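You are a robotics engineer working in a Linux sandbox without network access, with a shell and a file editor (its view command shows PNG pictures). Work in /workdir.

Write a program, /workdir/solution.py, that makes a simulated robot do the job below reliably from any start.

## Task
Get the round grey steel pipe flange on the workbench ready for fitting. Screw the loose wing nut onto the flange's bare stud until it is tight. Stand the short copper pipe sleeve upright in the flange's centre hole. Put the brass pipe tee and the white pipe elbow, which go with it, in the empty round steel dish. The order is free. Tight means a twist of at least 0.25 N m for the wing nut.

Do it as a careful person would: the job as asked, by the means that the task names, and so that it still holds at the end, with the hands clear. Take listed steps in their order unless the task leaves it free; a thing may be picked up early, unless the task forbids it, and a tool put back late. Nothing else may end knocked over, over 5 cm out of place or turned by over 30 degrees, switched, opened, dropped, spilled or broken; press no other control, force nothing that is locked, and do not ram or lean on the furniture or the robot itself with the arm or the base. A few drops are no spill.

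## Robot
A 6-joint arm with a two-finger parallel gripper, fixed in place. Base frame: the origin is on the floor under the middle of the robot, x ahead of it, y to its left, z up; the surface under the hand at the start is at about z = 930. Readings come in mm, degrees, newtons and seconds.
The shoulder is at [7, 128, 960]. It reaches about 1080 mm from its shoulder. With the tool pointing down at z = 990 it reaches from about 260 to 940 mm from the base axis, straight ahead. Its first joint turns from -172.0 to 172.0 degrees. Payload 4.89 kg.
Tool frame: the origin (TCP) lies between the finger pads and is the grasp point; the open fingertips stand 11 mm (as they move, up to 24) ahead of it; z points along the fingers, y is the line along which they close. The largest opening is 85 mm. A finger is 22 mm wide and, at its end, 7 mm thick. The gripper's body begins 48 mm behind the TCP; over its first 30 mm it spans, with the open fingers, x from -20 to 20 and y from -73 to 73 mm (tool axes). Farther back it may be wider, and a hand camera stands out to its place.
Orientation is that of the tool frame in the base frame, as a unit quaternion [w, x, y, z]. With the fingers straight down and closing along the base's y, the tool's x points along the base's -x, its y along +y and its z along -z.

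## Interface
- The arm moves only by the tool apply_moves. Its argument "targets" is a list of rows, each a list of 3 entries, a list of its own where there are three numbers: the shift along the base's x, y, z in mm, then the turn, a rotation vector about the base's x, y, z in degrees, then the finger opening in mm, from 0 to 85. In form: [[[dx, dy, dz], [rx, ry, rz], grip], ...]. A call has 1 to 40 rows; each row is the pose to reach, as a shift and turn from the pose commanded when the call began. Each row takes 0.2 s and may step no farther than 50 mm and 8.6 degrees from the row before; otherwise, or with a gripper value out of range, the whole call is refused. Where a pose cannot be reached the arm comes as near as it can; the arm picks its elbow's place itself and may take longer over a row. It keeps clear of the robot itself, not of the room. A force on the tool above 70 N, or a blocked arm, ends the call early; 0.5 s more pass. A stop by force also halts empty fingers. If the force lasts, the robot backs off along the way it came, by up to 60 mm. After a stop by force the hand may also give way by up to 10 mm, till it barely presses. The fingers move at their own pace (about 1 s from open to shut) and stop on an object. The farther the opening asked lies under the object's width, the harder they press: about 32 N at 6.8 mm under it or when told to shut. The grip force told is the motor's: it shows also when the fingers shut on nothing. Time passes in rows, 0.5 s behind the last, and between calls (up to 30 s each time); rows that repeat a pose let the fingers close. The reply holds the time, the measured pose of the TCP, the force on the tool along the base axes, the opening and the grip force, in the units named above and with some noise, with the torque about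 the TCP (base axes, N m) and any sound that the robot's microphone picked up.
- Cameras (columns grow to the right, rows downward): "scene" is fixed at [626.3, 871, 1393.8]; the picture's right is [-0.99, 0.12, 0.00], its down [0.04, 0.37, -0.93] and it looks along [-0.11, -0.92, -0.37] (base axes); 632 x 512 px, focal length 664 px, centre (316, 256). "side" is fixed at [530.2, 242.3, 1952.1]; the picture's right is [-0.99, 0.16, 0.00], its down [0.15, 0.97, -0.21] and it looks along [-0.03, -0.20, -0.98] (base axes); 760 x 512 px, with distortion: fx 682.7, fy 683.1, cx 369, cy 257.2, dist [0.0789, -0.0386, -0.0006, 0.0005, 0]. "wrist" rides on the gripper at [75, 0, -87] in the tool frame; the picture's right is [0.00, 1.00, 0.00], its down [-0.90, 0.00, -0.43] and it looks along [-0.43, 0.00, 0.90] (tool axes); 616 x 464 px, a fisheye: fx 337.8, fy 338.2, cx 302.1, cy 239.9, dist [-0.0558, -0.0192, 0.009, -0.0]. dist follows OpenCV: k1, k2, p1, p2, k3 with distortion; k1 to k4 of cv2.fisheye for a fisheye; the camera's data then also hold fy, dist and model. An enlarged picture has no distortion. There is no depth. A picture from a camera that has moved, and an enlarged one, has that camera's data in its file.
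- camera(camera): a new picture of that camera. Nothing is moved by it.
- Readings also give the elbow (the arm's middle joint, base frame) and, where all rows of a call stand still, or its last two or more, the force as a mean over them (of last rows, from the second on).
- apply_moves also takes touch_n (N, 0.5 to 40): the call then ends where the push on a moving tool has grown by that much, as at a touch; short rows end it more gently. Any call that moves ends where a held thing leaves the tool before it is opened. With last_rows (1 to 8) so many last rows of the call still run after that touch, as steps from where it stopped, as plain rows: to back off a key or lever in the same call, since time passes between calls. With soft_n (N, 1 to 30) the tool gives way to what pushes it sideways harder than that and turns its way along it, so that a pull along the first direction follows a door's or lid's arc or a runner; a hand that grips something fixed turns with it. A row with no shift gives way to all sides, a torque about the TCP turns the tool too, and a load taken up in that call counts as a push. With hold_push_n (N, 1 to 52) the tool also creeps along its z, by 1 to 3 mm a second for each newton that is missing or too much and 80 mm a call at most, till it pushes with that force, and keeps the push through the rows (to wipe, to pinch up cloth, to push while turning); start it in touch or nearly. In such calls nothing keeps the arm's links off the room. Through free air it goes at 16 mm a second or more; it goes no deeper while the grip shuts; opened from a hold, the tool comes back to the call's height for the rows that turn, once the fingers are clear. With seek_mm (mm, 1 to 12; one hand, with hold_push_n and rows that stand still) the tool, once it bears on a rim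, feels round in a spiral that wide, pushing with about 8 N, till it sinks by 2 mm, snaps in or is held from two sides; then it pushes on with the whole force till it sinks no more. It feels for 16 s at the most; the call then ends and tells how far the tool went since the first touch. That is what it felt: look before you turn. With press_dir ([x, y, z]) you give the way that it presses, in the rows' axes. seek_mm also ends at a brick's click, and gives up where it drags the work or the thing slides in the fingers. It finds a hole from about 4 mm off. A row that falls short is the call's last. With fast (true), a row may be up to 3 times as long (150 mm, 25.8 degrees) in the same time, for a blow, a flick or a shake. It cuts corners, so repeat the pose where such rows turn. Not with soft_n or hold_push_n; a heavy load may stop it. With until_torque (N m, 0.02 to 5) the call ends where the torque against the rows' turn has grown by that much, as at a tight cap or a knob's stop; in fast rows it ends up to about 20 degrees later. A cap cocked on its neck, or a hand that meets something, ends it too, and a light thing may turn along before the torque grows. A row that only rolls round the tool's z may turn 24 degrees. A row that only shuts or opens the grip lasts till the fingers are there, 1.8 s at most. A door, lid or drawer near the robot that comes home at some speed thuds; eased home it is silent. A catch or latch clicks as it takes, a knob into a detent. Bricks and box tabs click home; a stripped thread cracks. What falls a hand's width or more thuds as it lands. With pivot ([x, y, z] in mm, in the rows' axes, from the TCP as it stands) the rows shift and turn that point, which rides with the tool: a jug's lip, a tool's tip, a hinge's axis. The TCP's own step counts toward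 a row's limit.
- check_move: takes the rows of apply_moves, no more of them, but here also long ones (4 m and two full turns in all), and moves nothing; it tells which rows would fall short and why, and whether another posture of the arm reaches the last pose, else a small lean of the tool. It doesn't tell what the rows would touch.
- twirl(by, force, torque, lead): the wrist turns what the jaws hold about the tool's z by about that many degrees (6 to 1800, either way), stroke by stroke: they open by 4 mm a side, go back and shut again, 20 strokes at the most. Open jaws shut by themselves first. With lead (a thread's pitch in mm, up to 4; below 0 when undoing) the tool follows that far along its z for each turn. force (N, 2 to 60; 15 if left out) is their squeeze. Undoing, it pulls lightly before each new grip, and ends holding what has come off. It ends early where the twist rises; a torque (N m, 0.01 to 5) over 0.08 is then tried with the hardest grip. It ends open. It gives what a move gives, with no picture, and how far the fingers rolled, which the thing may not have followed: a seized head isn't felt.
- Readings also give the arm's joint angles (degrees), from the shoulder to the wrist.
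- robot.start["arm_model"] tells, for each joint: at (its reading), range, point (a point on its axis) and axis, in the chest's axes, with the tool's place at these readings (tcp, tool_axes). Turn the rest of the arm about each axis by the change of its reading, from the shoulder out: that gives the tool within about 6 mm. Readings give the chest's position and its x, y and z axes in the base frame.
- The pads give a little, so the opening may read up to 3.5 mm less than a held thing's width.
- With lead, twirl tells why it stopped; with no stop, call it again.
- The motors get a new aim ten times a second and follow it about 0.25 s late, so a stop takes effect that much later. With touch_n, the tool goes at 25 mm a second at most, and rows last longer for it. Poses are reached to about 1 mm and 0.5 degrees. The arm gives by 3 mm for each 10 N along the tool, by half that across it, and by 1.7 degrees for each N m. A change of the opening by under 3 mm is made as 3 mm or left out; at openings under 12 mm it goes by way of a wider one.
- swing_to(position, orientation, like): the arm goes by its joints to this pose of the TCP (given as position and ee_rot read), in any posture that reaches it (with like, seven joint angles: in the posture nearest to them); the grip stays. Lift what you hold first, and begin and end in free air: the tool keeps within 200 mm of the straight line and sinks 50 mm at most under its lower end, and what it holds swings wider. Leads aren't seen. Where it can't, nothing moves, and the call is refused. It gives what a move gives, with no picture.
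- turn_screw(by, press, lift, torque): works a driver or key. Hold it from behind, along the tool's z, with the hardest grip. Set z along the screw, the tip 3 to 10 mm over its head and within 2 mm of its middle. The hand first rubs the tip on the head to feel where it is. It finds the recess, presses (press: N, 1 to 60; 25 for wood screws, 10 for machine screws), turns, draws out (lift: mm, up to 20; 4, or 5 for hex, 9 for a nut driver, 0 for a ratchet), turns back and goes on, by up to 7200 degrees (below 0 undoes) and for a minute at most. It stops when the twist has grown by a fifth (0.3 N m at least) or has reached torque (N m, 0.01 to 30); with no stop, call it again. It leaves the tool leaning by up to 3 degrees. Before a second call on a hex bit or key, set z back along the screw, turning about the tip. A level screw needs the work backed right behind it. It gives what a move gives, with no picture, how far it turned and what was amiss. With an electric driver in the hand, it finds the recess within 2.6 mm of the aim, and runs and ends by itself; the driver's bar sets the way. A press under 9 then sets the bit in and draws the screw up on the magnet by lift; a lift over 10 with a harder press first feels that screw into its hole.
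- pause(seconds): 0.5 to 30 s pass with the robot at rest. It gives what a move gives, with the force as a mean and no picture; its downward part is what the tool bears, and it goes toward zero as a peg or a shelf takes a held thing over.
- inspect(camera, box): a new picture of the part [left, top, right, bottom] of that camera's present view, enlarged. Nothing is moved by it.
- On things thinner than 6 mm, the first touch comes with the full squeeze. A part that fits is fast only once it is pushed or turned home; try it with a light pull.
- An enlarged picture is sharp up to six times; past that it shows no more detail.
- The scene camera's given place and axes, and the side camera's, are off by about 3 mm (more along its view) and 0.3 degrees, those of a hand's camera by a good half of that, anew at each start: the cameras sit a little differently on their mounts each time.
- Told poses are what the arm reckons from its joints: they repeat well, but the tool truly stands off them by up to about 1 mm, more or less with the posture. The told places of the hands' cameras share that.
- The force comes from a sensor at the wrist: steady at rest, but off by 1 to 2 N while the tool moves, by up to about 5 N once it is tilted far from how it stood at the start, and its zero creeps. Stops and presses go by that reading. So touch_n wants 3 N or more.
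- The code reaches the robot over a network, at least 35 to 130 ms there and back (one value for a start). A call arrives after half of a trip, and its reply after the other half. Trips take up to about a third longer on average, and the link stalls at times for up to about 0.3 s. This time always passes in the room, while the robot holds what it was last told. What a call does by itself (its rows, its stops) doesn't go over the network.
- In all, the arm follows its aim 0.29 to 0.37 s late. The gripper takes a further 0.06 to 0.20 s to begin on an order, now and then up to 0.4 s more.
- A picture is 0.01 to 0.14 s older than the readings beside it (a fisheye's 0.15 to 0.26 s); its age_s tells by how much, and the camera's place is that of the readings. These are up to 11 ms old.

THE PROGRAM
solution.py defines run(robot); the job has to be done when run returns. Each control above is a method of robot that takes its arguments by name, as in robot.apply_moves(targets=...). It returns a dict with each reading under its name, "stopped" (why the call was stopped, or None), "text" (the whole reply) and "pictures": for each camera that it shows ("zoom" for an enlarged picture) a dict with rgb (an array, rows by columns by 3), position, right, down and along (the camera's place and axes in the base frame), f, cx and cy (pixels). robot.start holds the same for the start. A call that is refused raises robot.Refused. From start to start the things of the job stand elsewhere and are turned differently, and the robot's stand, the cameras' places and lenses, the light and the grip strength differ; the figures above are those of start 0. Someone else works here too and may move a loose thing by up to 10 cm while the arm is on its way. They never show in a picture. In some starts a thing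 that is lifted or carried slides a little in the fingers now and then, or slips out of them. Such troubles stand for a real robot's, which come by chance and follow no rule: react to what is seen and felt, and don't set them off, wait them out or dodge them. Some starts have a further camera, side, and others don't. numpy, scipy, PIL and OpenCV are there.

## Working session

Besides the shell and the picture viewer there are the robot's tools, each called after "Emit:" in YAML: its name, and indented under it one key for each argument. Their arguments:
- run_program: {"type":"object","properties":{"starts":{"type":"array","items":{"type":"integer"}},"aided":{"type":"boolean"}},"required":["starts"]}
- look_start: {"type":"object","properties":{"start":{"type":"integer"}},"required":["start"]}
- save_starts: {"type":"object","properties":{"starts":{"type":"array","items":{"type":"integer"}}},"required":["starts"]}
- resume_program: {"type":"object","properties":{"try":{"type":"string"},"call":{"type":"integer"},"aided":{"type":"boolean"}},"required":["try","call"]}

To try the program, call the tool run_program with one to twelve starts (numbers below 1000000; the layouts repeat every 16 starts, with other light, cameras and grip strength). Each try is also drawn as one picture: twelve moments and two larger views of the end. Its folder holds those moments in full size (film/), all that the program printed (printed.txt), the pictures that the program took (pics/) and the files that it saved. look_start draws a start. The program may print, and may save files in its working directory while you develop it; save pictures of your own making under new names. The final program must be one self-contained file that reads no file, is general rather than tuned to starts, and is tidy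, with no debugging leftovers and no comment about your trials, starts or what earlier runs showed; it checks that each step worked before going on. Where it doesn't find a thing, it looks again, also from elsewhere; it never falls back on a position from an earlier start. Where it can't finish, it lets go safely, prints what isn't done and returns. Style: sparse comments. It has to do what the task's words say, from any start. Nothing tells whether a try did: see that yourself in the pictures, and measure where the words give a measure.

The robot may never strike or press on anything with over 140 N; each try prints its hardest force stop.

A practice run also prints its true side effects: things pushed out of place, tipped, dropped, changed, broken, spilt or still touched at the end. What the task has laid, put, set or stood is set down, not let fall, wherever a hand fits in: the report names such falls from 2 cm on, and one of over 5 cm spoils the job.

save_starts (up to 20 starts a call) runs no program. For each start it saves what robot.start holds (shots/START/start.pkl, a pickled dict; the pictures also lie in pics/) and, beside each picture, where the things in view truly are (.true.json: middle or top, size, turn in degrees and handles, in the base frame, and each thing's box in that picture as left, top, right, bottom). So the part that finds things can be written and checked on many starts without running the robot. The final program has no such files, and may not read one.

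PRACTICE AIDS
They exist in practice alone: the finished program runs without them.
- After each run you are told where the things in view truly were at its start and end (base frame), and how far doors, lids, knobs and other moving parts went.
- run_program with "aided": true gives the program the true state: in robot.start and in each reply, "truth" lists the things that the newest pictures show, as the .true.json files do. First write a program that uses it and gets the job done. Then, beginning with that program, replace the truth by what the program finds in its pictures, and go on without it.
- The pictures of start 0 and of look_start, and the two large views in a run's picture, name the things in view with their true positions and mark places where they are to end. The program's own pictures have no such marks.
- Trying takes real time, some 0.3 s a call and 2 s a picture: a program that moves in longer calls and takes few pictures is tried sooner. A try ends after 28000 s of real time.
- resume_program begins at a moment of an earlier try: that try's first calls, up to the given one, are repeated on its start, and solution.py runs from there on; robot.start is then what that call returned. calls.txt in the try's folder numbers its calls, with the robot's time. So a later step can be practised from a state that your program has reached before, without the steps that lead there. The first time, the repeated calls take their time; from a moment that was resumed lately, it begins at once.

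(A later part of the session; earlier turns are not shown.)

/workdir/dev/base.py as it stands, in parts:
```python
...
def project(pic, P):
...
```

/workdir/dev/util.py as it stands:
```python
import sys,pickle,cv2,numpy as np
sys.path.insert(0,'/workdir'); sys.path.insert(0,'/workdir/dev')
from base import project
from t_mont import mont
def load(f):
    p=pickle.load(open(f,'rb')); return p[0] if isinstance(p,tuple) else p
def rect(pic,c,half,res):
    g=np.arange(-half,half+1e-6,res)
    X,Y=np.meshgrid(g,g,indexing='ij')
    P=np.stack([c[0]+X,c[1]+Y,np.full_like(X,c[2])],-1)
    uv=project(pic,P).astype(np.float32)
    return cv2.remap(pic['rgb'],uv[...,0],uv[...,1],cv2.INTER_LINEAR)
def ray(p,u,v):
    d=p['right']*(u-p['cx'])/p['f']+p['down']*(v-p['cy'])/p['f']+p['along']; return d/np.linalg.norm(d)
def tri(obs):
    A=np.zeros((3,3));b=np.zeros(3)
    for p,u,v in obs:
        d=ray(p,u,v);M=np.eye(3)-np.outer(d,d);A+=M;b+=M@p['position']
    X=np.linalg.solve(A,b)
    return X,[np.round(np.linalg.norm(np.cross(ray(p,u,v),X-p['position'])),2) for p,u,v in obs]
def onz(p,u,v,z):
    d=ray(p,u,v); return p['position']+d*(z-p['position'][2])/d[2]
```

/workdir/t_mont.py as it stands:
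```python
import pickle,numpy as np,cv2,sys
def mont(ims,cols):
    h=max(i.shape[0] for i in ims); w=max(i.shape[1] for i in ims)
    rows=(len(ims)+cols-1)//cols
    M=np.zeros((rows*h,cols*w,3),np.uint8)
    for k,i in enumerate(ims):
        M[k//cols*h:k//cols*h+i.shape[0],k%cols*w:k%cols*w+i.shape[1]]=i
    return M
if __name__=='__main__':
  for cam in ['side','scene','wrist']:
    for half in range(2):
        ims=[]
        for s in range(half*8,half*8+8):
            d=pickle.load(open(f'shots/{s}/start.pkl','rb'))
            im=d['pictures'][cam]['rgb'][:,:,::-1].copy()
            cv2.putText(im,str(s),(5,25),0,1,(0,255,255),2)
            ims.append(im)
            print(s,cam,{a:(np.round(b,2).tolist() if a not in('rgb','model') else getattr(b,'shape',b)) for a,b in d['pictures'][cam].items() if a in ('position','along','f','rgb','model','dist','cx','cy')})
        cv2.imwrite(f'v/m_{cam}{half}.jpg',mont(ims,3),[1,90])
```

View /workdir/v/a.jpg

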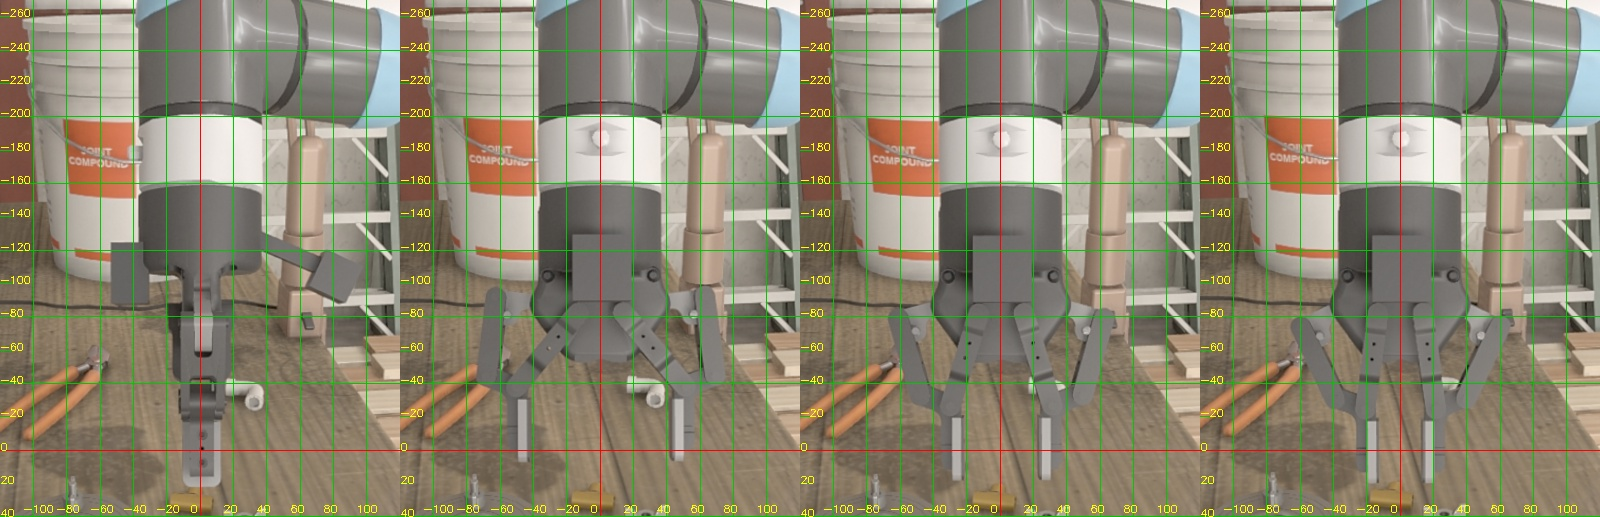

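View /workdir/v/b.jpg

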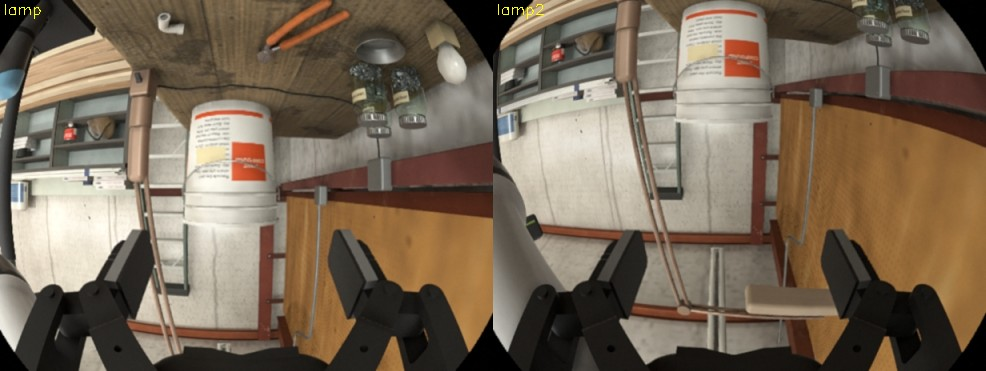

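```bash
cd /workdir
cat > dev/motion.py <<'E'
import pickle
import numpy as np
import cv2
from scipy.spatial.transform import Rotation as Rot

DOWN = np.diag([-1.0, 1.0, -1.0])
BASE = np.array([60.0, 0.0, 960.0])
UP = np.array([0.0, 0.0, 1.0])


def turn(vec):
    return Rot.from_rotvec(np.asarray(vec, float), degrees=True).as_matrix()


def heading(deg):
    return np.array([np.cos(np.radians(deg)), np.sin(np.radians(deg)), 0.0])


def frame(yaw, pitch=0.0):
    return turn([0, 0, yaw]) @ turn([0, -pitch, 0]) @ DOWN


def tip_ahead(width):
    s = -0.108 + width / 114.3
    return 10.7 + 57.15 * (np.sqrt(1 - s * s) - 0.772)


def skeleton(pos, R):
    x, y, z = R.T
    w5 = pos - 242 * z
    d = w5 - BASE
    q1 = np.arctan2(d[1], d[0]) - np.arcsin(min(1.0, 134 / np.hypot(d[0], d[1])))
    n = np.array([-np.sin(q1), np.cos(q1), 0.0])
    u = np.cross(z, n)
    w4 = w5 - 100 * u / np.linalg.norm(u)
    w3 = w4 - 127 * n
    shoulder = BASE + 7 * n
    span = np.linalg.norm(w3 - shoulder)
    e = (w3 - shoulder) / span
    a = np.clip((425**2 - 392**2 + span**2) / (2 * span), -425, 425)
    elbow = shoulder + a * e + np.sqrt(425**2 - a * a) * np.cross(e, n)
    roll = np.degrees(np.arctan2(np.cross(n, y) @ z, n @ y))
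    links = [(elbow, w3, 46), (w3 - 25 * n, w4, 46), (w4, w5, 44), (w5 - 20 * z, pos - 95 * z, 44),
             (pos - 65 * z - 55 * y, pos - 65 * z + 55 * y, 18), (pos - 104 * z - 40 * x, pos - 104 * z + 80 * x, 25)]
    t = np.linspace(0, 1, 9)[:, None]
    balls = np.concatenate([np.c_[p + t * (q - p), np.full(9, r)] for p, q, r in links])
    return span, roll, balls


class Arm:
    def __init__(self, robot):
        self.robot = robot
        self.now = robot.start
        self.grip = 85.0
        self.post = None
        self.sync()

    @property
    def pos(self):
        return np.array(self.now["position"], float)

    @property
    def rot(self):
        w, x, y, z = self.now["ee_rot"]
        return Rot.from_quat([x, y, z, w]).as_matrix()

    def sync(self):
        self.aim, self.aim_rot = self.pos, self.rot

    def angles(self):
        y, z = self.aim_rot[:, 1], self.aim_rot[:, 2]
        yaw = np.degrees(np.arctan2(-y[0], y[1]))
        return yaw, np.degrees(np.arcsin(z @ heading(yaw)))

    def send(self, poses, grip=None, **options):
        self.grip = self.grip if grip is None else float(grip)
        rows = [[(p - self.aim).tolist(), Rot.from_matrix(R @ self.aim_rot.T).as_rotvec(degrees=True).tolist(), self.grip] for p, R in poses]
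        self.now = self.robot.apply_moves(targets=rows, **options)
        if self.now["stopped"] or "hold_push_n" in options:
            self.sync()
        else:
            self.aim, self.aim_rot = poses[-1]
        return not self.now["stopped"]

    def line(self, pos, yaw, pitch, step):
        a = np.r_[self.aim, self.angles()]
        b = np.r_[pos, yaw, pitch]
        d = b - a
        n = int(max(1, np.ceil(np.linalg.norm(d[:3]) / step), np.ceil(np.linalg.norm(d[3:]) / 8.0)))
        return [(q[:3], frame(q[3], q[4])) for q in np.linspace(a, b, n + 1)[1:]]

    def go(self, pos=None, yaw=None, pitch=None, grip=None, step=40.0, rest=0, **options):
        y0, p0 = self.angles()
        poses = self.line(self.aim if pos is None else np.array(pos, float), y0 if yaw is None else yaw, p0 if pitch is None else pitch, step)
        poses += poses[-1:] * rest
        for k in range(0, len(poses), 21):
            if not self.send(poses[k:k + 21], grip, **options):
                return False
        return True

    def margin(self, pos, yaw, pitch):
        span, roll, balls = skeleton(np.array(pos, float), frame(yaw, pitch))
        gap = np.min(np.hypot(*(balls[:, :2] - self.post).T) - balls[:, 3]) - 28
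        return min(gap, 800 - span + 25, 160 - abs(roll) + 25)
E
sed -n '/^def project/,/^def show/p' dev/base.py | head -n -2 > dev/proj.py
cat dev/motion.py dev/proj.py > solution.py; cat >> solution.py <<'E'

def run(robot):
    a = Arm(robot)
    T = {}
    def upd(r):
        for o in r.get("truth", []):
            n = o["name"]
            if n == "wing nut" and abs(o["centre"][2] - 955) < 1.5 and o["tilt"] == 0: n = "old nut"
            if n in T and np.linalg.norm(np.subtract(T[n]["centre"], o["centre"])) > 3 and n != held[0]:
                print("  MOVED", n, T[n]["centre"], T[n].get("yaw"), o["centre"], o.get("yaw"), o.get("tilt"), "t", a.now["time_s"], "tcp", a.pos)
            T[n] = o
    held = [None]
    def shot(name, P=None, half=None):
        r = robot.camera(camera="wrist"); upd(r)
        p = r["pictures"]["wrist"]
        meta = {k: v for k, v in a.now.items() if k not in ("pictures", "truth")}
        pickle.dump((p, meta, dict(T)), open(name + ".pkl", "wb"))
        if P is not None:
            u, v = project(p, np.array([P], float))[0]
            u, v = np.clip(u, half, 616 - half), np.clip(v, half, 464 - half)
            z = robot.inspect(camera="wrist", box=[int(u - half), int(v - half), int(u + half), int(v + half)])["pictures"]["zoom"]
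            pickle.dump((z, meta, dict(T)), open(name + "_z.pkl", "wb"))
    def go(*p, **k):
        ok = a.go(*p, **k)
        if not ok and "touch_n" not in k: print("  STOP", held[0], a.now["time_s"], a.pos, a.now["stopped"], [l for l in a.now["text"].split("\n") if "sound" in l])
        return ok
    upd(robot.start)
    if a.pos[1] < 100: go([a.pos[0], 100, a.pos[2]])
    for k, (x, y, pitch) in enumerate([(500, 100, 0), (500, 450, 0), (740, 400, 10), (760, 70, 15)]):
        go([x, y, 1200], 0, pitch)
        shot(f"survey{k}")
    a.post = np.array(T["drafting lamp post"]["pivot"][:2]) + [8, 0]
    def lean(P, yaws, pitches=(0, 10, -10, 20, -20, 30, -30)):
        c = [(abs(p) + 0.05 * abs(y) + 5 * max(0, 25 - min(a.margin(P, y, p), a.margin(P + [0, 0, 50], y, p))), y, p) for y in yaws for p in pitches]
        return min(c)[1:]
    def look(name, tag, height, half):
        c = np.array(T[name]["centre"])
        best = min((abs(p) + 0.1 * abs(y) + 5 * max(0, 25 - a.margin(c + heading(y) * off + UP * height, y, p)) + 0.2 * abs(60 - off), y, p, off) for y in (0, -45, -90) for p in (0, 10, 20, 30) for off in (60, 30, 0, -30))
        _, y, p, off = best
        P = c + heading(y) * off + UP * height
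        go([a.pos[0], max(a.pos[1], 60), 1100])
        go([min(P[0], 800), max(P[1], 60), 1100], y, p)
        go(P, y, p)
        shot(tag, c, half)
    look("steel flange", "flange", 100, 130)
    look("parts dish", "dish", 130, 110)
    for name, tag in (("wing nut", "nut"), ("copper coupling", "sleeve"), ("brass tee", "tee"), ("plastic elbow", "elbow")):
        a.send([(a.aim, a.aim_rot)], 40)
        look(name, tag, 90, 80)
        o = T[name]; c = np.array(o["centre"]); y0 = o["yaw"]
        wrap = lambda v: (v + 180) % 360 - 180
        yaws = [wrap(y0 + k) for k in (0, 180)] if tag != "sleeve" else [0, -45, -90, 45]
        tipz = dict(nut=933, sleeve=945, tee=933.5, elbow=935)[tag]
        if tag == "elbow": yaws = [wrap(y0 + k) for k in (0, 90, 180, 270)]
        w = dict(nut=30, sleeve=30, tee=50, elbow=66)[tag]
        y, p = lean(c + UP * 15, yaws)
        P = np.r_[c[:2], tipz + 11 * abs(np.sin(np.radians(p)))] - frame(y, p)[:, 2] * 23
        print(tag, "grasp", P, y, p, a.margin(P, y, p))
        if a.margin(P, y, p) < 15: continue
        go([P[0], max(P[1], 60), 1060]); go(None, y, p, grip=w)
        go(P + UP * 35, y, p, rest=2); shot(tag + "_pre", c, 70)
        print("   err", a.pos - a.aim)
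        if np.linalg.norm(T[name]["centre"] - c) > 3: continue
        go(P, step=10, rest=2)
        print("   err", a.pos - a.aim)
        a.send([(a.aim, a.aim_rot)], 0); held[0] = name
        print("   width", a.now["grip_width"], a.now["grasp_force"], "t", a.now["time_s"])
        def rel():
            o = T[name]
            print("   in hand", np.round((np.array(o["centre"]) - a.pos) @ a.rot, 1), round(wrap(o["yaw"] - a.angles()[0])), o["tilt"], a.now["grip_width"], "t", a.now["time_s"], o["centre"])
        shot(tag + "_shut"); rel()
        ok = go(P + UP * 48, step=15)
        shot(tag + "_held", a.pos + 17 * a.rot[:, 2], 70); rel()
        D = np.array(T["steel flange" if tag in ("nut", "sleeve") else "parts dish"]["centre"])
        if ok: ok = go([min(P[0], 620), max(P[1], 60), P[2] + 48], step=30)
        if ok: ok = go([min(P[0], 620), D[1], P[2] + 48], 0, 0, step=30)
        if ok: ok = go([D[0] - 40, D[1], P[2] + 48], 0, 0, step=30)
        shot(tag + "_over", D, 110); rel()
        if ok: ok = go([min(P[0], 620), D[1], P[2] + 48], 0, 0, step=30)
        if ok: ok = go([min(P[0], 620), max(P[1], 60), P[2] + 48], y, p, step=30)
        if ok: ok = go(P + UP * 48, step=30)
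        shot(tag + "_back", a.pos + 17 * a.rot[:, 2], 70); rel()
        if ok: go(P, step=5, touch_n=4)
        a.send([(a.aim, a.aim_rot)], w)
        go(a.aim + UP * 60)
        shot(tag + "_after"); rel()
        held[0] = None
E
```

```text
(no output)
```

Emit:
run_program:
  starts: [1,2,3,4]
  aided: true

```text
start 1: the program ran to its end; ended at 149 s after 143 calls; force stops 0; side effects: none; picture: runs/009_start1/film.png
truly, at the start (base frame, mm): steel flange middle [691.0, 163.0, 950.0], turned -162.0 degrees; copper coupling middle [433.0, 180.0, 940.0], turned 22.0 degrees; plastic elbow middle [388.0, 79.0, 940.0], turned -144.0 degrees; parts dish middle [860.0, 20.0, 946.0], turned 180.0 degrees; brass tee middle [404.0, 412.0, 938.0], turned -160.0 degrees; drafting lamp post middle [387.0, -220.0, 1198.0], turned to 0.0 degrees (shut -60.0, open 60.0); drafting lamp switch middle [375.0, -172.0, 960.0], turned to -0.0 degrees (shut 0.0, open 50.0); wing nut middle [657.0, 151.0, 955.0], turned -162.0 degrees; water pump pliers middle [699.0, -51.0, 938.0], turned -120.0 degrees; wing nut middle [540.0, 250.0, 940.0], turned 180.0 degrees
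truly, at the end (base frame, mm): steel flange middle [691.0, 163.0, 950.0], turned -162.0 degrees; copper coupling middle [433.0, 180.0, 940.0], turned 23.0 degrees; plastic elbow middle [389.0, 78.0, 940.0], turned -166.0 degrees; parts dish middle [860.0, 20.0, 946.0], turned 180.0 degrees; brass tee middle [402.0, 411.0, 938.0], turned -160.0 degrees; wing nut middle [541.0, 250.0, 940.0], turned -180.0 degrees; drafting lamp switch middle [375.0, -172.0, 960.0], turned to -0.0 degrees (shut 0.0, open 50.0); wing nut middle [657.0, 151.0, 955.0], turned -162.0 degrees; water pump pliers middle [699.0, -51.0, 938.0], turned -120.0 degrees; drafting lamp post middle [387.0, -220.0, 1198.0], turned to 0.0 degrees (shut -60.0, open 60.0)
truly, parts that move: drafting lamp post turns from -60 (shut) to 60 (open) degrees: 0 at the start, 0 to 0 on the way, 0 at the end; drafting lamp switch turns from 0 (shut) to 50 (open) degrees: -0 at the start, -0 to -0 on the way, -0 at the end; bulb tester switch turns from 0 (shut) to 50 (open) degrees: -0 at the start, -0 to -0 on the way, -0 at the end; right wood screw slides from 0 (shut) to 20 (open) mm: 0 at the start, 0 to 0 on the way, 0 at the end; middle wood screw slides from 0 (shut) to 20 (open) mm: 0 at the start, 0 to 0 on the way, 0 at the end; left wood screw slides from 0 (shut) to 20 (open) mm: 0 at the start, 0 to 0 on the way, 0 at the end; cordless screwdriver bit turns from 0 (shut) to 360 (open) degrees: -0 at the start, -0 to -0 on the way, -0 at the end; cordless screwdriver trigger slides from 0 (shut) to 4 (open) mm: -0 at the start, -0 to -0 on the way, -0 at the end
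ss jar [980.0, -270.0, 999.0] -100.0 [900.0, -160.0, 999.0] -100.0 0 t 41.4 tcp [ 650.9  163.2 1004. ]
   in hand [-0.   0.8 13. ] -180 0 15.6 t 41.4 [651.0, 164.0, 991.0]
   in hand [-0.6  0.8 12. ] -180 1 15.6 t 45.2 [541.0, 251.0, 992.0]
   in hand [-1.1  0.2 76.5] -180 0 30.3 t 50.5 [541.0, 250.0, 940.0]
sleeve grasp [433. 180. 968.] 0 0 165.136939246298
   err [0.4 0.1 0.1]
   err [ 0.3 -0.2  0.3]
   width 15.9 37.2 t 62.8
   in hand [ 0.3  0.2 28.4] 23 0 15.9 t 62.8 [433.0, 180.0, 940.0]
   in hand [-0.3  0.2 28.4] 23 0 15.9 t 64.3 [433.0, 180.0, 988.0]
   in hand [ 0.5  0.6 28.7] 23 0 15.9 t 68.5 [651.0, 164.0, 987.0]
   in hand [-0.1  0.2 28.2] 23 0 15.9 t 72.8 [433.0, 180.0, 988.0]
   in hand [ 1.   0.1 89.1] 23 0 30.3 t 78.0 [433.0, 180.0, 940.0]
tee grasp [404.  412.  956.5] 20.0 0 169.31761171934886
   err [0.5 0.4 0.1]
   err [0.2 0.2 0.2]
   width 26.7 36.8 t 91.0
   in hand [-0.1  0.8 18.8] -180 0 26.7 t 91.0 [404.0, 413.0, 938.0]
   in hand [-0.4  0.9 18.9] -180 0 26.7 t 92.6 [404.0, 413.0, 986.0]
  MOVED lid [980.0, -270.0, 1064.0] -100.0 [900.0, -160.0, 1064.0] -100.0 0 t 100.6 tcp [ 820.4   20.1 1005.3]
  MOVED glass jar [900.0, -160.0, 999.0] -100.0 [1000.0, -130.0, 999.0] -100.0 0 t 100.6 tcp [ 820.4   20.1 1005.3]
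  MOVED lid [900.0, -160.0, 1064.0] -100.0 [1000.0, -130.0, 1064.0] -100.0 0 t 100.6 tcp [ 820.4   20.1 1005.3]
   in hand [-0.6  1.9 19.3] -180 0 26.7 t 100.6 [821.0, 22.0, 986.0]
   in hand [ 2.   0.5 19.4] -180 1 26.7 t 108.6 [402.0, 412.0, 985.0]
   in hand [ 2.3  0.1 78.6] -180 0 50.4 t 113.8 [402.0, 411.0, 938.0]
elbow grasp [388.  79. 958.] 36.0 0 130.86890813107402
   err [-0.1  0.7  0.2]
   err [0.4 0.5 0. ]
   width 36.0 36.5 t 128.3
   in hand [ 0.7 -0.1 18.2] 176 0 36.0 t 128.3 [388.0, 79.0, 940.0]
   in hand [-0.2 -0.6 18.8] 176 0 36.0 t 129.9 [389.0, 79.0, 988.0]
  MOVED glass jar [1000.0, -130.0, 999.0] -100.0 [900.0, -160.0, 999.0] -100.0 0 t 136.3 tcp [ 820.2   20.7 1005.9]
  MOVED lid [1000.0, -130.0, 1064.0] -100.0 [900.0, -160.0, 1064.0] -100.0 0 t 136.3 tcp [ 820.2   20.7 1005.9]
  MOVED glass jar [900.0, -160.0, 999.0] -100.0 [1000.0, -130.0, 999.0] -100.0 0 t 136.3 tcp [ 820.2   20.7 1005.9]
  MOVED lid [900.0, -160.0, 1064.0] -100.0 [1000.0, -130.0, 1064.0] -100.0 0 t 136.3 tcp [ 820.2   20.7 1005.9]
   in hand [ 0.2 -0.7 16.9] 159 4 35.1 t 136.3 [820.0, 20.0, 989.0]
   in hand [ 0.4 -1.7 15.9] 160 4 35.1 t 142.7 [389.0, 77.0, 990.0]
   in hand [ 0.1 -1.7 78.2] 158 0 66.3 t 148.5 [389.0, 78.0, 940.0]

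start 2: the program ran to its end; ended at 130 s after 138 calls; force stops 0; side effects: none; picture: runs/009_start2/film.png
truly, at the start (base frame, mm): steel flange middle [770.0, 130.0, 950.0], turned -90.0 degrees; copper coupling middle [499.0, -49.0, 940.0], turned 149.0 degrees; plastic elbow middle [615.0, 63.0, 940.0], turned 154.0 degrees; parts dish middle [910.0, -30.0, 946.0], turned -180.0 degrees; brass tee middle [458.0, 344.0, 938.0], turned 46.0 degrees; drafting lamp post middle [437.0, -270.0, 1198.0], turned to 0.0 degrees (shut -60.0, open 60.0); drafting lamp switch middle [425.0, -221.0, 960.0], turned to -0.0 degrees (shut 0.0, open 50.0); water pump pliers middle [749.0, -101.0, 938.0], turned -120.0 degrees; wing nut middle [590.0, 200.0, 940.0], turned -180.0 degrees; wing nut middle [770.0, 94.0, 955.0], turned -90.0 degrees
truly, at the end (base frame, mm): steel flange middle [770.0, 130.0, 950.0], turned -90.0 degrees; copper coupling middle [499.0, -49.0, 940.0], turned 145.0 degrees; plastic elbow middle [615.0, 61.0, 940.0], turned 140.0 degrees; parts dish middle [910.0, -30.0, 946.0], turned -180.0 degrees; brass tee middle [457.0, 20.0, 938.0], turned -10.0 degrees; wing nut middle [590.0, 199.0, 940.0], turned -180.0 degrees; wing nut middle [770.0, 94.0, 955.0], turned -90.0 degrees; water pump pliers middle [749.0, -101.0, 938.0], turned -120.0 degrees; bulb tester switch middle [838.0, 230.0, 958.0], turned to -0.0 degrees (shut 0.0, open 50.0); bulb tester middle [910.0, 230.0, 986.0], turned -90.0 degrees; drafting lamp switch middle [425.0, -221.0, 960.0], turned to -0.0 degrees (shut 0.0, open 50.0); light bulb middle [1010.0, 30.0, 989.0], turned 180.0 degrees; bulb stand middle [1010.0, 30.0, 952.0],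 turned -180.0 degrees; bulb tester cord middle [1019.0, 156.0, 1012.0]; cross-head screwdriver middle [730.0, 410.0, 942.0], turned -85.0 degrees; drafting lamp post middle [437.0, -270.0, 1198.0], turned to 0.0 degrees (shut -60.0, open 60.0)
truly, parts that move: drafting lamp post turns from -60 (shut) to 60 (open) degrees: 0 at the start, 0 to 0 on the way, 0 at the end; drafting lamp switch turns from 0 (shut) to 50 (open) degrees: -0 at the start, -0 to -0 on the way, -0 at the end; bulb tester switch turns from 0 (shut) to 50 (open) degrees: -0 at the start, -0 to -0 on the way, -0 at the end; right wood screw slides from 0 (shut) to 20 (open) mm: 0 at the start, 0 to 0 on the way, 0 at the end; middle wood screw slides from 0 (shut) to 20 (open) mm: 0 at the start, 0 to 0 on the way, 0 at the end; cordless screwdriver bit turns from 0 (shut) to 360 (open) degrees: -0 at the start, -0 to -0 on the way, -0 at the end; cordless screwdriver trigger slides from 0 (shut) to 4 (open) mm: -0 at the start, -0 to -0 on the way, -0 at the end
.1 tcp [ 879.9  -30.2 1075.6]
nut grasp [590. 200. 956.] 0.0 0 178.00848607231907
   err [ 0.3 -0.3  0.1]
   err [ 0.3 -0.3  0.3]
   width 15.6 44.0 t 30.6
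   in hand [ 0.4  0.2 16.4] -180 0 15.6 t 30.6 [590.0, 200.0, 940.0]
   in hand [ 0.1  0.4 15.7] -180 0 15.6 t 32.2 [590.0, 200.0, 988.0]
  MOVED glass jar [1050.0, -180.0, 999.0] -100.0 [950.0, -210.0, 999.0] -100.0 0 t 36.1 tcp [ 729.7  129.7 1003.8]
  MOVED lid [1050.0, -180.0, 1064.0] -100.0 [950.0, -210.0, 1064.0] -100.0 0 t 36.1 tcp [ 729.7  129.7 1003.8]
   in hand [ 0.8  0.3 16.8] -180 0 15.6 t 36.1 [729.0, 130.0, 987.0]
   in hand [ 0.4 -0.1 16.5] -180 0 15.6 t 40.0 [590.0, 200.0, 987.0]
   in hand [-0.  -0.7 76. ] -180 0 29.6 t 45.1 [590.0, 199.0, 940.0]
sleeve grasp [499. -49. 968.] 0 0 76.69970207634645
   err [ 0.1  0.2 -0.2]
   err [ 0.   0.  -0.3]
   width 15.6 43.7 t 58.4
   in hand [-0.1  0.2 27.7] 149 0 15.6 t 58.4 [499.0, -49.0, 940.0]
   in hand [-0.1 -0.2 27.2] 149 0 15.6 t 59.9 [499.0, -49.0, 989.0]
   in hand [ 0.5 -0.6 29.2] 145 0 15.2 t 65.0 [730.0, 130.0, 987.0]
   in hand [ 0.3 -0.2 28.7] 145 0 15.2 t 70.1 [499.0, -49.0, 987.0]
   in hand [-0.1 -0.4 88.9] 145 0 30.0 t 75.8 [499.0, -49.0, 940.0]
tee grasp [458.  344.  956.5] 46.0 0 165.0803690849937
   err [-0.1  0.3  0.3]
   err [-0.5  0.6 -0.1]
   width 26.8 43.6 t 91.4
   in hand [ 0.1 -0.7 18.5] 0 0 26.8 t 91.4 [458.0, 344.0, 938.0]
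   in hand [-0.3 -0.5 18.7] 0 0 26.8 t 92.9 [458.0, 344.0, 986.0]
  STOP brass tee 97.3 [ 457.5  -29.6 1004.4] stopped in row 13: the held thing left the tool; the commanded pose is now the measured one []
   in hand [ 0.5 49.7 66.3] -10 180 0.0 t 97.3 [457.0, 20.0, 938.0]
   in hand [ 0.5 49.7 66.3] -10 180 0.0 t 97.3 [457.0, 20.0, 938.0]
   in hand [  0.5  50.1 126.6] -10 180 50.1 t 100.2 [457.0, 20.0, 938.0]
elbow grasp [615.  63. 958.] -26.0 0 131.14726322033005
   err [0.3 0.2 0. ]
   err [ 0.  -0.1 -0.2]
   width 36.4 44.1 t 113.5
   in hand [ 0.6 -1.2 18. ] 178 0 36.4 t 113.5 [614.0, 62.0, 940.0]
   in hand [ 0.1 -1.4 17.3] 178 0 36.4 t 115.0 [614.0, 62.0, 989.0]
  MOVED glass jar [950.0, -210.0, 999.0] -100.0 [1050.0, -180.0, 999.0] -100.0 0 t 120.0 tcp [ 869.7  -29.8 1006. ]
  MOVED lid [950.0, -210.0, 1064.0] -100.0 [1050.0, -180.0, 1064.0] -100.0 0 t 120.0 tcp [ 869.7  -29.8 1006. ]
   in hand [-0.3 -1.2 18. ] 176 1 36.0 t 120.0 [870.0, -31.0, 988.0]
   in hand [-1.4 -1.8 14.9] 166 6 35.6 t 124.9 [615.0, 61.0, 991.0]
   in hand [-1.7 -2.  78. ] 166 0 66.0 t 130.2 [615.0, 61.0, 940.0]

start 3: the program ran to its end; ended at 155 s after 142 calls; force stops 0; side effects: none; picture: runs/009_start3/film.png
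truly, at the start (base frame, mm): steel flange middle [637.0, 249.0, 950.0], turned -120.0 degrees; copper coupling middle [527.0, 345.0, 940.0], turned -98.0 degrees; plastic elbow middle [421.0, 103.0, 940.0], turned 105.0 degrees; parts dish middle [810.0, 20.0, 946.0], turned -180.0 degrees; brass tee middle [435.0, 496.0, 938.0], turned 70.0 degrees; wing nut middle [490.0, 250.0, 940.0], turned -180.0 degrees
truly, at the end (base frame, mm): steel flange middle [637.0, 249.0, 950.0], turned -120.0 degrees; copper coupling middle [527.0, 345.0, 940.0], turned -99.0 degrees; plastic elbow middle [421.0, 103.0, 940.0], turned 106.0 degrees; parts dish middle [810.0, 20.0, 946.0], turned -180.0 degrees; brass tee middle [435.0, 496.0, 938.0], turned 70.0 degrees; wing nut middle [490.0, 250.0, 940.0], turned 180.0 degrees; wing nut middle [619.0, 218.0, 955.0], turned -120.0 degrees; water pump pliers middle [649.0, -51.0, 938.0], turned -120.0 degrees; drafting lamp switch middle [325.0, -171.0, 960.0], turned to -0.0 degrees (shut 0.0, open 50.0); bulb tester switch middle [738.0, 280.0, 958.0], turned to -0.0 degrees (shut 0.0, open 50.0); drafting lamp post middle [337.0, -220.0, 1198.0], turned to 0.0 degrees (shut -60.0, open 60.0); bulb tester middle [810.0, 280.0, 986.0], turned -90.0 degrees
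truly, parts that move: drafting lamp post turns from -60 (shut) to 60 (open) degrees: 0 at the start, 0 to 0 on the way, 0 at the end; bulb tester switch turns from 0 (shut) to 50 (open) degrees: -0 at the start, -0 to -0 on the way, -0 at the end; drafting lamp switch turns from 0 (shut) to 50 (open) degrees: -0 at the start, -0 to -0 on the way, -0 at the end; right wood screw slides from 0 (shut) to 20 (open) mm: 0 at the start, 0 to 0 on the way, 0 at the end; middle wood screw slides from 0 (shut) to 20 (open) mm: 0 at the start, 0 to 0 on the way, 0 at the end; cordless screwdriver bit turns from 0 (shut) to 360 (open) degrees: -0 at the start, -0 to -0 on the way, -0 at the end; cordless screwdriver trigger slides from 0 (shut) to 4 (open) mm: -0 at the start, -0 to -0 on the way, -0 at the end; cordless screwdriver direction switch turns from 0 (shut) to 50 (open) degrees: -0 at the start, -0 to -0 on the way, -0 at the end
6.4] -180 0 15.5 t 37.1 [490.0, 250.0, 940.0]
   in hand [-0.2  0.2 16.7] -180 0 15.5 t 38.8 [490.0, 250.0, 988.0]
   in hand [ 0.4  0.2 16.9] -180 0 15.5 t 42.6 [597.0, 249.0, 987.0]
   in hand [-0.2  0.1 15.9] -180 0 15.5 t 46.3 [490.0, 250.0, 988.0]
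   in hand [-0.  -0.3 76.6] -180 0 30.0 t 51.9 [490.0, 250.0, 940.0]
sleeve grasp [527. 345. 968.] 0 0 161.88813538522854
   err [0.5 0.  0.3]
   err [0.3 0.  0. ]
   width 15.5 22.1 t 67.0
   in hand [ 0.3  0.  28. ] -98 0 15.5 t 67.0 [527.0, 345.0, 940.0]
   in hand [-0.3  0.  28. ] -98 0 15.5 t 68.7 [527.0, 345.0, 988.0]
   in hand [-0.1  0.1 27.5] -98 0 15.5 t 72.8 [597.0, 249.0, 988.0]
   in hand [ 0.3 -0.3 27.2] -98 0 15.5 t 77.0 [527.0, 345.0, 989.0]
   in hand [ 0.4  0.4 88.6] -99 0 29.6 t 82.5 [527.0, 345.0, 940.0]
tee grasp [435.  496.  956.5] 70.0 0 155.46398855667684
   err [ 0.2  0.4 -0.2]
   err [0.1 0.4 0. ]
   width 26.9 22.6 t 97.0
   in hand [ 0.4 -0.1 18.6] 0 0 26.9 t 97.0 [435.0, 496.0, 938.0]
   in hand [ 0.1  0.2 18.6] 0 0 26.9 t 98.7 [435.0, 496.0, 986.0]
  MOVED lid [930.0, -270.0, 1064.0] -100.0 [850.0, -160.0, 1064.0] -100.0 0 t 107.0 tcp [ 769.9   19.9 1004.5]
  MOVED glass jar [850.0, -160.0, 999.0] -100.0 [950.0, -130.0, 999.0] -100.0 0 t 107.0 tcp [ 769.9   19.9 1004.5]
  MOVED lid [850.0, -160.0, 1064.0] -100.0 [950.0, -130.0, 1064.0] -100.0 0 t 107.0 tcp [ 769.9   19.9 1004.5]
   in hand [-0.2  0.1 18.5] 0 0 26.9 t 107.0 [770.0, 20.0, 986.0]
   in hand [ 0.2 -0.3 18.4] 0 0 26.9 t 115.4 [435.0, 496.0, 986.0]
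   in hand [ 0.5 -0.  78.5] 0 0 50.0 t 121.0 [435.0, 496.0, 938.0]
elbow grasp [421. 103. 958.] 15.0 0 107.97412236362129
   err [-0.6  0.3 -0.3]
   err [ 0.2 -0.1  0.3]
   width 37.6 23.0 t 135.9
   in hand [ 0.1  0.2 18.5] 91 0 37.6 t 135.9 [421.0, 103.0, 940.0]
   in hand [ 0.1  0.1 17.8] 91 0 37.6 t 137.5 [421.0, 103.0, 988.0]
  MOVED glass jar [950.0, -130.0, 999.0] -100.0 [850.0, -160.0, 999.0] -100.0 0 t 143.3 tcp [ 770.    19.9 1005.8]
  MOVED lid [950.0, -130.0, 1064.0] -100.0 [850.0, -160.0, 1064.0] -100.0 0 t 143.3 tcp [ 770.    19.9 1005.8]
  MOVED glass jar [850.0, -160.0, 999.0] -100.0 [950.0, -130.0, 999.0] -100.0 0 t 143.3 tcp [ 770.    19.9 1005.8]
  MOVED lid [850.0, -160.0, 1064.0] -100.0 [950.0, -130.0, 1064.0] -100.0 0 t 143.3 tcp [ 770.    19.9 1005.8]
   in hand [ 1.   0.1 18.8] 91 0 37.6 t 143.3 [769.0, 20.0, 987.0]
   in hand [ 0.5 -0.  18.1] 91 0 37.6 t 149.1 [421.0, 103.0, 988.0]
   in hand [ 0.7 -0.1 78.1] 91 0 66.4 t 154.6 [421.0, 103.0, 940.0]

start 4: the program ran to its end; ended at 114 s after 131 calls; force stops 0; side effects: none; picture: runs/009_start4/film.png
truly, at the start (base frame, mm): steel flange middle [712.0, 253.0, 950.0], turned -138.0 degrees; copper coupling middle [502.0, 295.0, 940.0], turned -162.0 degrees; plastic elbow middle [426.0, -76.0, 940.0], turned 59.0 degrees; parts dish middle [910.0, 20.0, 946.0], turned -180.0 degrees; brass tee middle [502.0, 464.0, 938.0], turned -121.0 degrees; drafting lamp post middle [437.0, -220.0, 1198.0], turned to 0.0 degrees (shut -60.0, open 60.0); wing nut middle [590.0, 250.0, 940.0], turned -180.0 degrees; wing nut middle [685.0, 229.0, 955.0], turned -138.0 degrees; drafting lamp switch middle [425.0, -171.0, 960.0], turned to -0.0 degrees (shut 0.0, open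 50.0); water pump pliers middle [749.0, -51.0, 938.0], turned -120.0 degrees
truly, at the end (base frame, mm): steel flange middle [712.0, 253.0, 950.0], turned -138.0 degrees; copper coupling middle [529.0, 228.0, 938.0], turned -158.0 degrees; plastic elbow middle [603.0, 43.0, 940.0], turned 172.0 degrees; parts dish middle [910.0, 20.0, 946.0], turned -180.0 degrees; brass tee middle [517.0, 356.0, 938.0], turned -133.0 degrees; water pump pliers middle [749.0, -51.0, 938.0], turned -120.0 degrees; wing nut middle [685.0, 229.0, 955.0], turned -138.0 degrees; wing nut middle [590.0, 250.0, 940.0], turned 180.0 degrees; bulb tester switch middle [838.0, 280.0, 958.0], turned to -0.0 degrees (shut 0.0, open 50.0); lid middle [950.0, -160.0, 1064.0], turned -100.0 degrees; glass jar middle [950.0, -160.0, 999.0], turned -100.0 degrees; drafting lamp switch middle [425.0, -171.0, 960.0], turned to -0.0 degrees (shut 0.0, open 50.0); light bulb middle [1010.0, 80.0, 989.0], turned 180.0 degrees; bulb stand middle [1010.0, 80.0, 952.0], turned -180.0 degrees; bulb tester middle [910.0, 280.0, 986.0], turned -90.0 degrees; drafting lamp post middle [437.0, -220.0, 1198.0], turned to 0.0 degrees (shut -60.0, open 60.0)
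truly, parts that move: drafting lamp post turns from -60 (shut) to 60 (open) degrees: 0 at the start, 0 to 0 on the way, 0 at the end; drafting lamp switch turns from 0 (shut) to 50 (open) degrees: -0 at the start, -0 to -0 on the way, -0 at the end; right wood screw slides from 0 (shut) to 20 (open) mm: 0 at the start, 0 to 0 on the way, 0 at the end; bulb tester switch turns from 0 (shut) to 50 (open) degrees: -0 at the start, -0 to -0 on the way, -0 at the end; cordless screwdriver bit turns from 0 (shut) to 360 (open) degrees: -0 at the start, -0 to -0 on the way, -0 at the end; cordless screwdriver trigger slides from 0 (shut) to 4 (open) mm: -0 at the start, -0 to -0 on the way, -0 at the end; middle wood screw slides from 0 (shut) to 20 (open) mm: 0 at the start, 0 to 0 on the way, 0 at the end; left wood screw slides from 0 (shut) to 20 (open) mm: 0 at the start, 0 to 0 on the way, 0 at the end
rr [ 0.1 -0.4 -0.6]
   err [ 0.2 -0.2  0. ]
   width 15.7 36.7 t 33.3
   in hand [ 0.2 -0.8 16. ] -180 0 15.7 t 33.3 [590.0, 249.0, 940.0]
   in hand [ 0.  -0.6 16.4] -180 0 15.7 t 34.8 [590.0, 249.0, 988.0]
   in hand [ 0.6 -0.2 16.5] -180 0 15.7 t 37.9 [671.0, 253.0, 987.0]
   in hand [-0.1 -0.5 16.6] -180 0 15.7 t 40.9 [590.0, 249.0, 987.0]
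   in hand [-0.2  0.  76.9] -180 0 29.4 t 46.3 [590.0, 250.0, 940.0]
sleeve grasp [502. 295. 968.] 0 0 165.88555746223756
   err [0.8 0.2 0.2]
   err [ 0.2 -0.2 -0.4]
   width 16.0 36.5 t 58.0
   in hand [ 0.3  0.2 27.7] -162 0 16.0 t 58.0 [502.0, 295.0, 940.0]
   in hand [ 0.3  0.  26.9] -162 0 16.0 t 59.5 [502.0, 295.0, 989.0]
   in hand [ 0.6 -0.7 27. ] -162 0 16.0 t 63.3 [672.0, 252.0, 989.0]
  STOP copper coupling 65.3 [ 502.   253.1 1016.1] stopped in row 6: the held thing left the tool; the commanded pose is now the measured one []
   in hand [-26.5 -25.1  78.3] -158 90 0.0 t 65.3 [529.0, 228.0, 938.0]
   in hand [-26.  -25.2 139. ] -158 90 30.1 t 67.9 [529.0, 228.0, 938.0]
tee grasp [502.  464.  956.5] 59.0 0 160.32112991171482
   err [ 1.  -0.2  0.1]
   err [ 0.5 -0.7 -0.1]
   width 26.9 36.7 t 82.9
   in hand [-0.9 -0.1 18.5] -180 0 26.9 t 82.9 [503.0, 464.0, 938.0]
   in hand [ 0.3 -0.2 18.3] -180 0 26.9 t 84.4 [502.0, 463.0, 986.0]
  STOP brass tee 86.9 [ 502.5  311.6 1004.5] stopped in row 6: the held thing left the tool; the commanded pose is now the measured one []
   in hand [-38.8  25.6  66.7] -172 0 0.0 t 86.9 [517.0, 356.0, 938.0]
   in hand [-38.8  25.6  66.7] -172 0 0.0 t 86.9 [517.0, 356.0, 938.0]
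   in hand [-39.1  25.6 126.5] -172 0 49.9 t 90.0 [517.0, 356.0, 938.0]
elbow grasp [426. -76. 958.] -31.0 0 57.09728063610255
   err [-0.6 -0.2 -0.2]
   err [-0.3 -0.4  0.1]
   width 37.8 36.4 t 104.1
   in hand [-0.6 -0.3 18.3] 91 0 37.8 t 104.1 [426.0, -77.0, 940.0]
   in hand [-1.1 -0.4 18.1] 91 0 37.8 t 105.6 [426.0, -77.0, 988.0]
  STOP plastic elbow 111.1 [ 681.9   20.4 1006.5] stopped in row 9: the held thing left the tool; the commanded pose is now the measured one []
  MOVED glass jar [1050.0, -130.0, 999.0] -100.0 [950.0, -160.0, 999.0] -100.0 0 t 111.1 tcp [ 681.9   20.4 1006.5]
  MOVED lid [1050.0, -130.0, 1064.0] -100.0 [950.0, -160.0, 1064.0] -100.0 0 t 111.1 tcp [ 681.9   20.4 1006.5]
   in hand [78.6 22.9 66.7] 172 0 0.0 t 111.1 [603.0, 43.0, 940.0]
   in hand [78.6 22.9 66.7] 172 0 0.0 t 111.1 [603.0, 43.0, 940.0]
   in hand [ 78.7  22.8 126.4] 172 0 65.9 t 114.2 [603.0, 43.0, 940.0]
```

```bash
cd /workdir
cat > /tmp/a.py <<'E'
import sys; sys.path.insert(0,'/workdir/dev')
from util import *
R='runs/002_start0/'
L=lambda n:load(R+n+'.pkl')
def plane(p,o,e1,e2,half,res=0.12):
    g=np.arange(-half,half,res);U,V=np.meshgrid(g,g)
    Q=np.array(o)+U[...,None]*np.array(e1)+V[...,None]*np.array(e2)
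    uv=project(p,Q).astype(np.float32)
    im=cv2.remap(p['rgb'],uv[...,0],uv[...,1],1)[:,:,::-1].copy()
    for u in range(-int(half)//5*5,int(half),5):
        k=int((u+half)/res)
        for j in range(-int(half)//5*5,int(half),5): cv2.circle(im,(k,int((j+half)/res)),1 if u and j else 2,(0,255,0) if u and j else (0,0,255),-1)
    return im
h=lambda d:[np.cos(np.radians(d)),np.sin(np.radians(d)),0]
ims=[plane(L('nut_s80z'),[490.9,198.9,940],[1,0,0],[0,0,-1],25,.1),
plane(L('tee_topz'),[531,158,938],h(163),h(253),25,.1),
plane(L('elbow_topz'),[440,-60,940],h(-107),h(-17),35,.14),
plane(L('coupling_topz'),[511,233,951],h(0),h(90),12.5,.05)]
cv2.imwrite('v/a.jpg',mont(ims,4))
E
python3 /tmp/a.py
```

```text
(no output)
```

View /workdir/v/a.jpg

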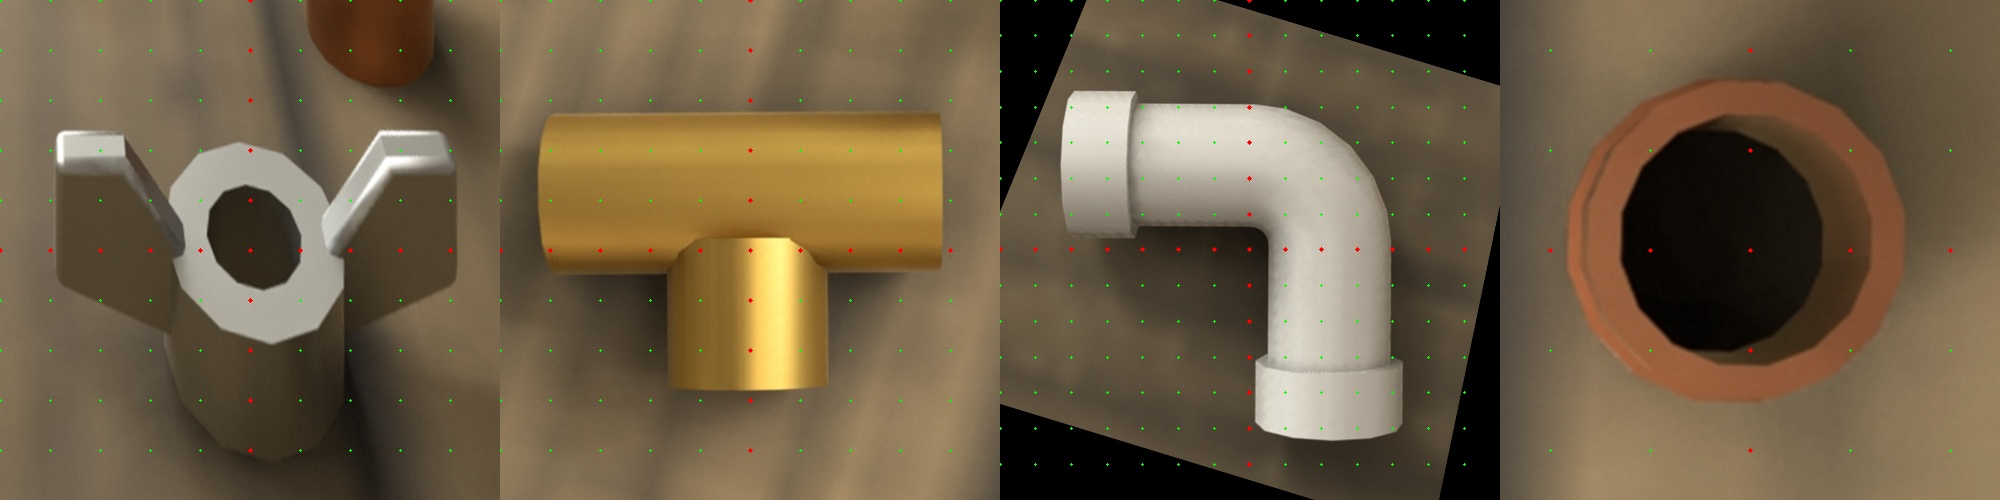

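Emit:
save_starts:
  starts: [16,17,18,19,20,21,22,23,24,25,26,27,28,29,30,31,32,33,34,35]

```text
shots/16: start.pkl, pics/000_scene.true.json, pics/000_wrist.true.json, pics/000_side.true.json
shots/17: start.pkl, pics/000_scene.true.json, pics/000_wrist.true.json, pics/000_side.true.json
shots/18: start.pkl, pics/000_scene.true.json, pics/000_wrist.true.json, pics/000_side.true.json
shots/19: start.pkl, pics/000_scene.true.json, pics/000_wrist.true.json, pics/000_side.true.json
shots/20: start.pkl, pics/000_scene.true.json, pics/000_wrist.true.json, pics/000_side.true.json
shots/21: start.pkl, pics/000_scene.true.json, pics/000_wrist.true.json, pics/000_side.true.json
shots/22: start.pkl, pics/000_scene.true.json, pics/000_wrist.true.json, pics/000_side.true.json
shots/23: start.pkl, pics/000_scene.true.json, pics/000_wrist.true.json, pics/000_side.true.json
shots/24: start.pkl, pics/000_scene.true.json, pics/000_wrist.true.json, pics/000_side.true.json
shots/25: start.pkl, pics/000_scene.true.json, pics/000_wrist.true.json, pics/000_side.true.json
shots/26: start.pkl, pics/000_scene.true.json, pics/000_wrist.true.json, pics/000_side.true.json
shots/27: start.pkl, pics/000_scene.true.json, pics/000_wrist.true.json, pics/000_side.true.json
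shots/28: start.pkl, pics/000_scene.true.json, pics/000_wrist.true.json, pics/000_side.true.json
shots/29: start.pkl, pics/000_scene.true.json, pics/000_wrist.true.json, pics/000_side.true.json
shots/30: start.pkl, pics/000_scene.true.json, pics/000_wrist.true.json, pics/000_side.true.json
shots/31: start.pkl, pics/000_scene.true.json, pics/000_wrist.true.json, pics/000_side.true.json
shots/32: start.pkl, pics/000_scene.true.json, pics/000_wrist.true.json, pics/000_side.true.json
shots/33: start.pkl, pics/000_scene.true.json, pics/000_wrist.true.json, pics/000_side.true.json
shots/34: start.pkl, pics/000_scene.true.json, pics/000_wrist.true.json, pics/000_side.true.json
shots/35: start.pkl, pics/000_scene.true.json, pics/000_wrist.true.json, pics/000_side.true.json
```

Emit:
save_starts:
  starts: [36,37,38,39,40,41,42,43,44,45,46,47,48,49,50,51,52,53,54,55]

```text
shots/36: start.pkl, pics/000_scene.true.json, pics/000_wrist.true.json, pics/000_side.true.json
shots/37: start.pkl, pics/000_scene.true.json, pics/000_wrist.true.json, pics/000_side.true.json
shots/38: start.pkl, pics/000_scene.true.json, pics/000_wrist.true.json, pics/000_side.true.json
shots/39: start.pkl, pics/000_scene.true.json, pics/000_wrist.true.json, pics/000_side.true.json
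shots/40: start.pkl, pics/000_scene.true.json, pics/000_wrist.true.json, pics/000_side.true.json
shots/41: start.pkl, pics/000_scene.true.json, pics/000_wrist.true.json, pics/000_side.true.json
shots/42: start.pkl, pics/000_scene.true.json, pics/000_wrist.true.json, pics/000_side.true.json
shots/43: start.pkl, pics/000_scene.true.json, pics/000_wrist.true.json, pics/000_side.true.json
shots/44: start.pkl, pics/000_scene.true.json, pics/000_wrist.true.json, pics/000_side.true.json
shots/45: start.pkl, pics/000_scene.true.json, pics/000_wrist.true.json, pics/000_side.true.json
shots/46: start.pkl, pics/000_scene.true.json, pics/000_wrist.true.json, pics/000_side.true.json
shots/47: start.pkl, pics/000_scene.true.json, pics/000_wrist.true.json, pics/000_side.true.json
shots/48: start.pkl, pics/000_scene.true.json, pics/000_wrist.true.json, pics/000_side.true.json
shots/49: start.pkl, pics/000_scene.true.json, pics/000_wrist.true.json, pics/000_side.true.json
shots/50: start.pkl, pics/000_scene.true.json, pics/000_wrist.true.json, pics/000_side.true.json
shots/51: start.pkl, pics/000_scene.true.json, pics/000_wrist.true.json, pics/000_side.true.json
shots/52: start.pkl, pics/000_scene.true.json, pics/000_wrist.true.json, pics/000_side.true.json
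shots/53: start.pkl, pics/000_scene.true.json, pics/000_wrist.true.json, pics/000_side.true.json
shots/54: start.pkl, pics/000_scene.true.json, pics/000_wrist.true.json, pics/000_side.true.json
shots/55: start.pkl, pics/000_scene.true.json, pics/000_wrist.true.json, pics/000_side.true.json
```

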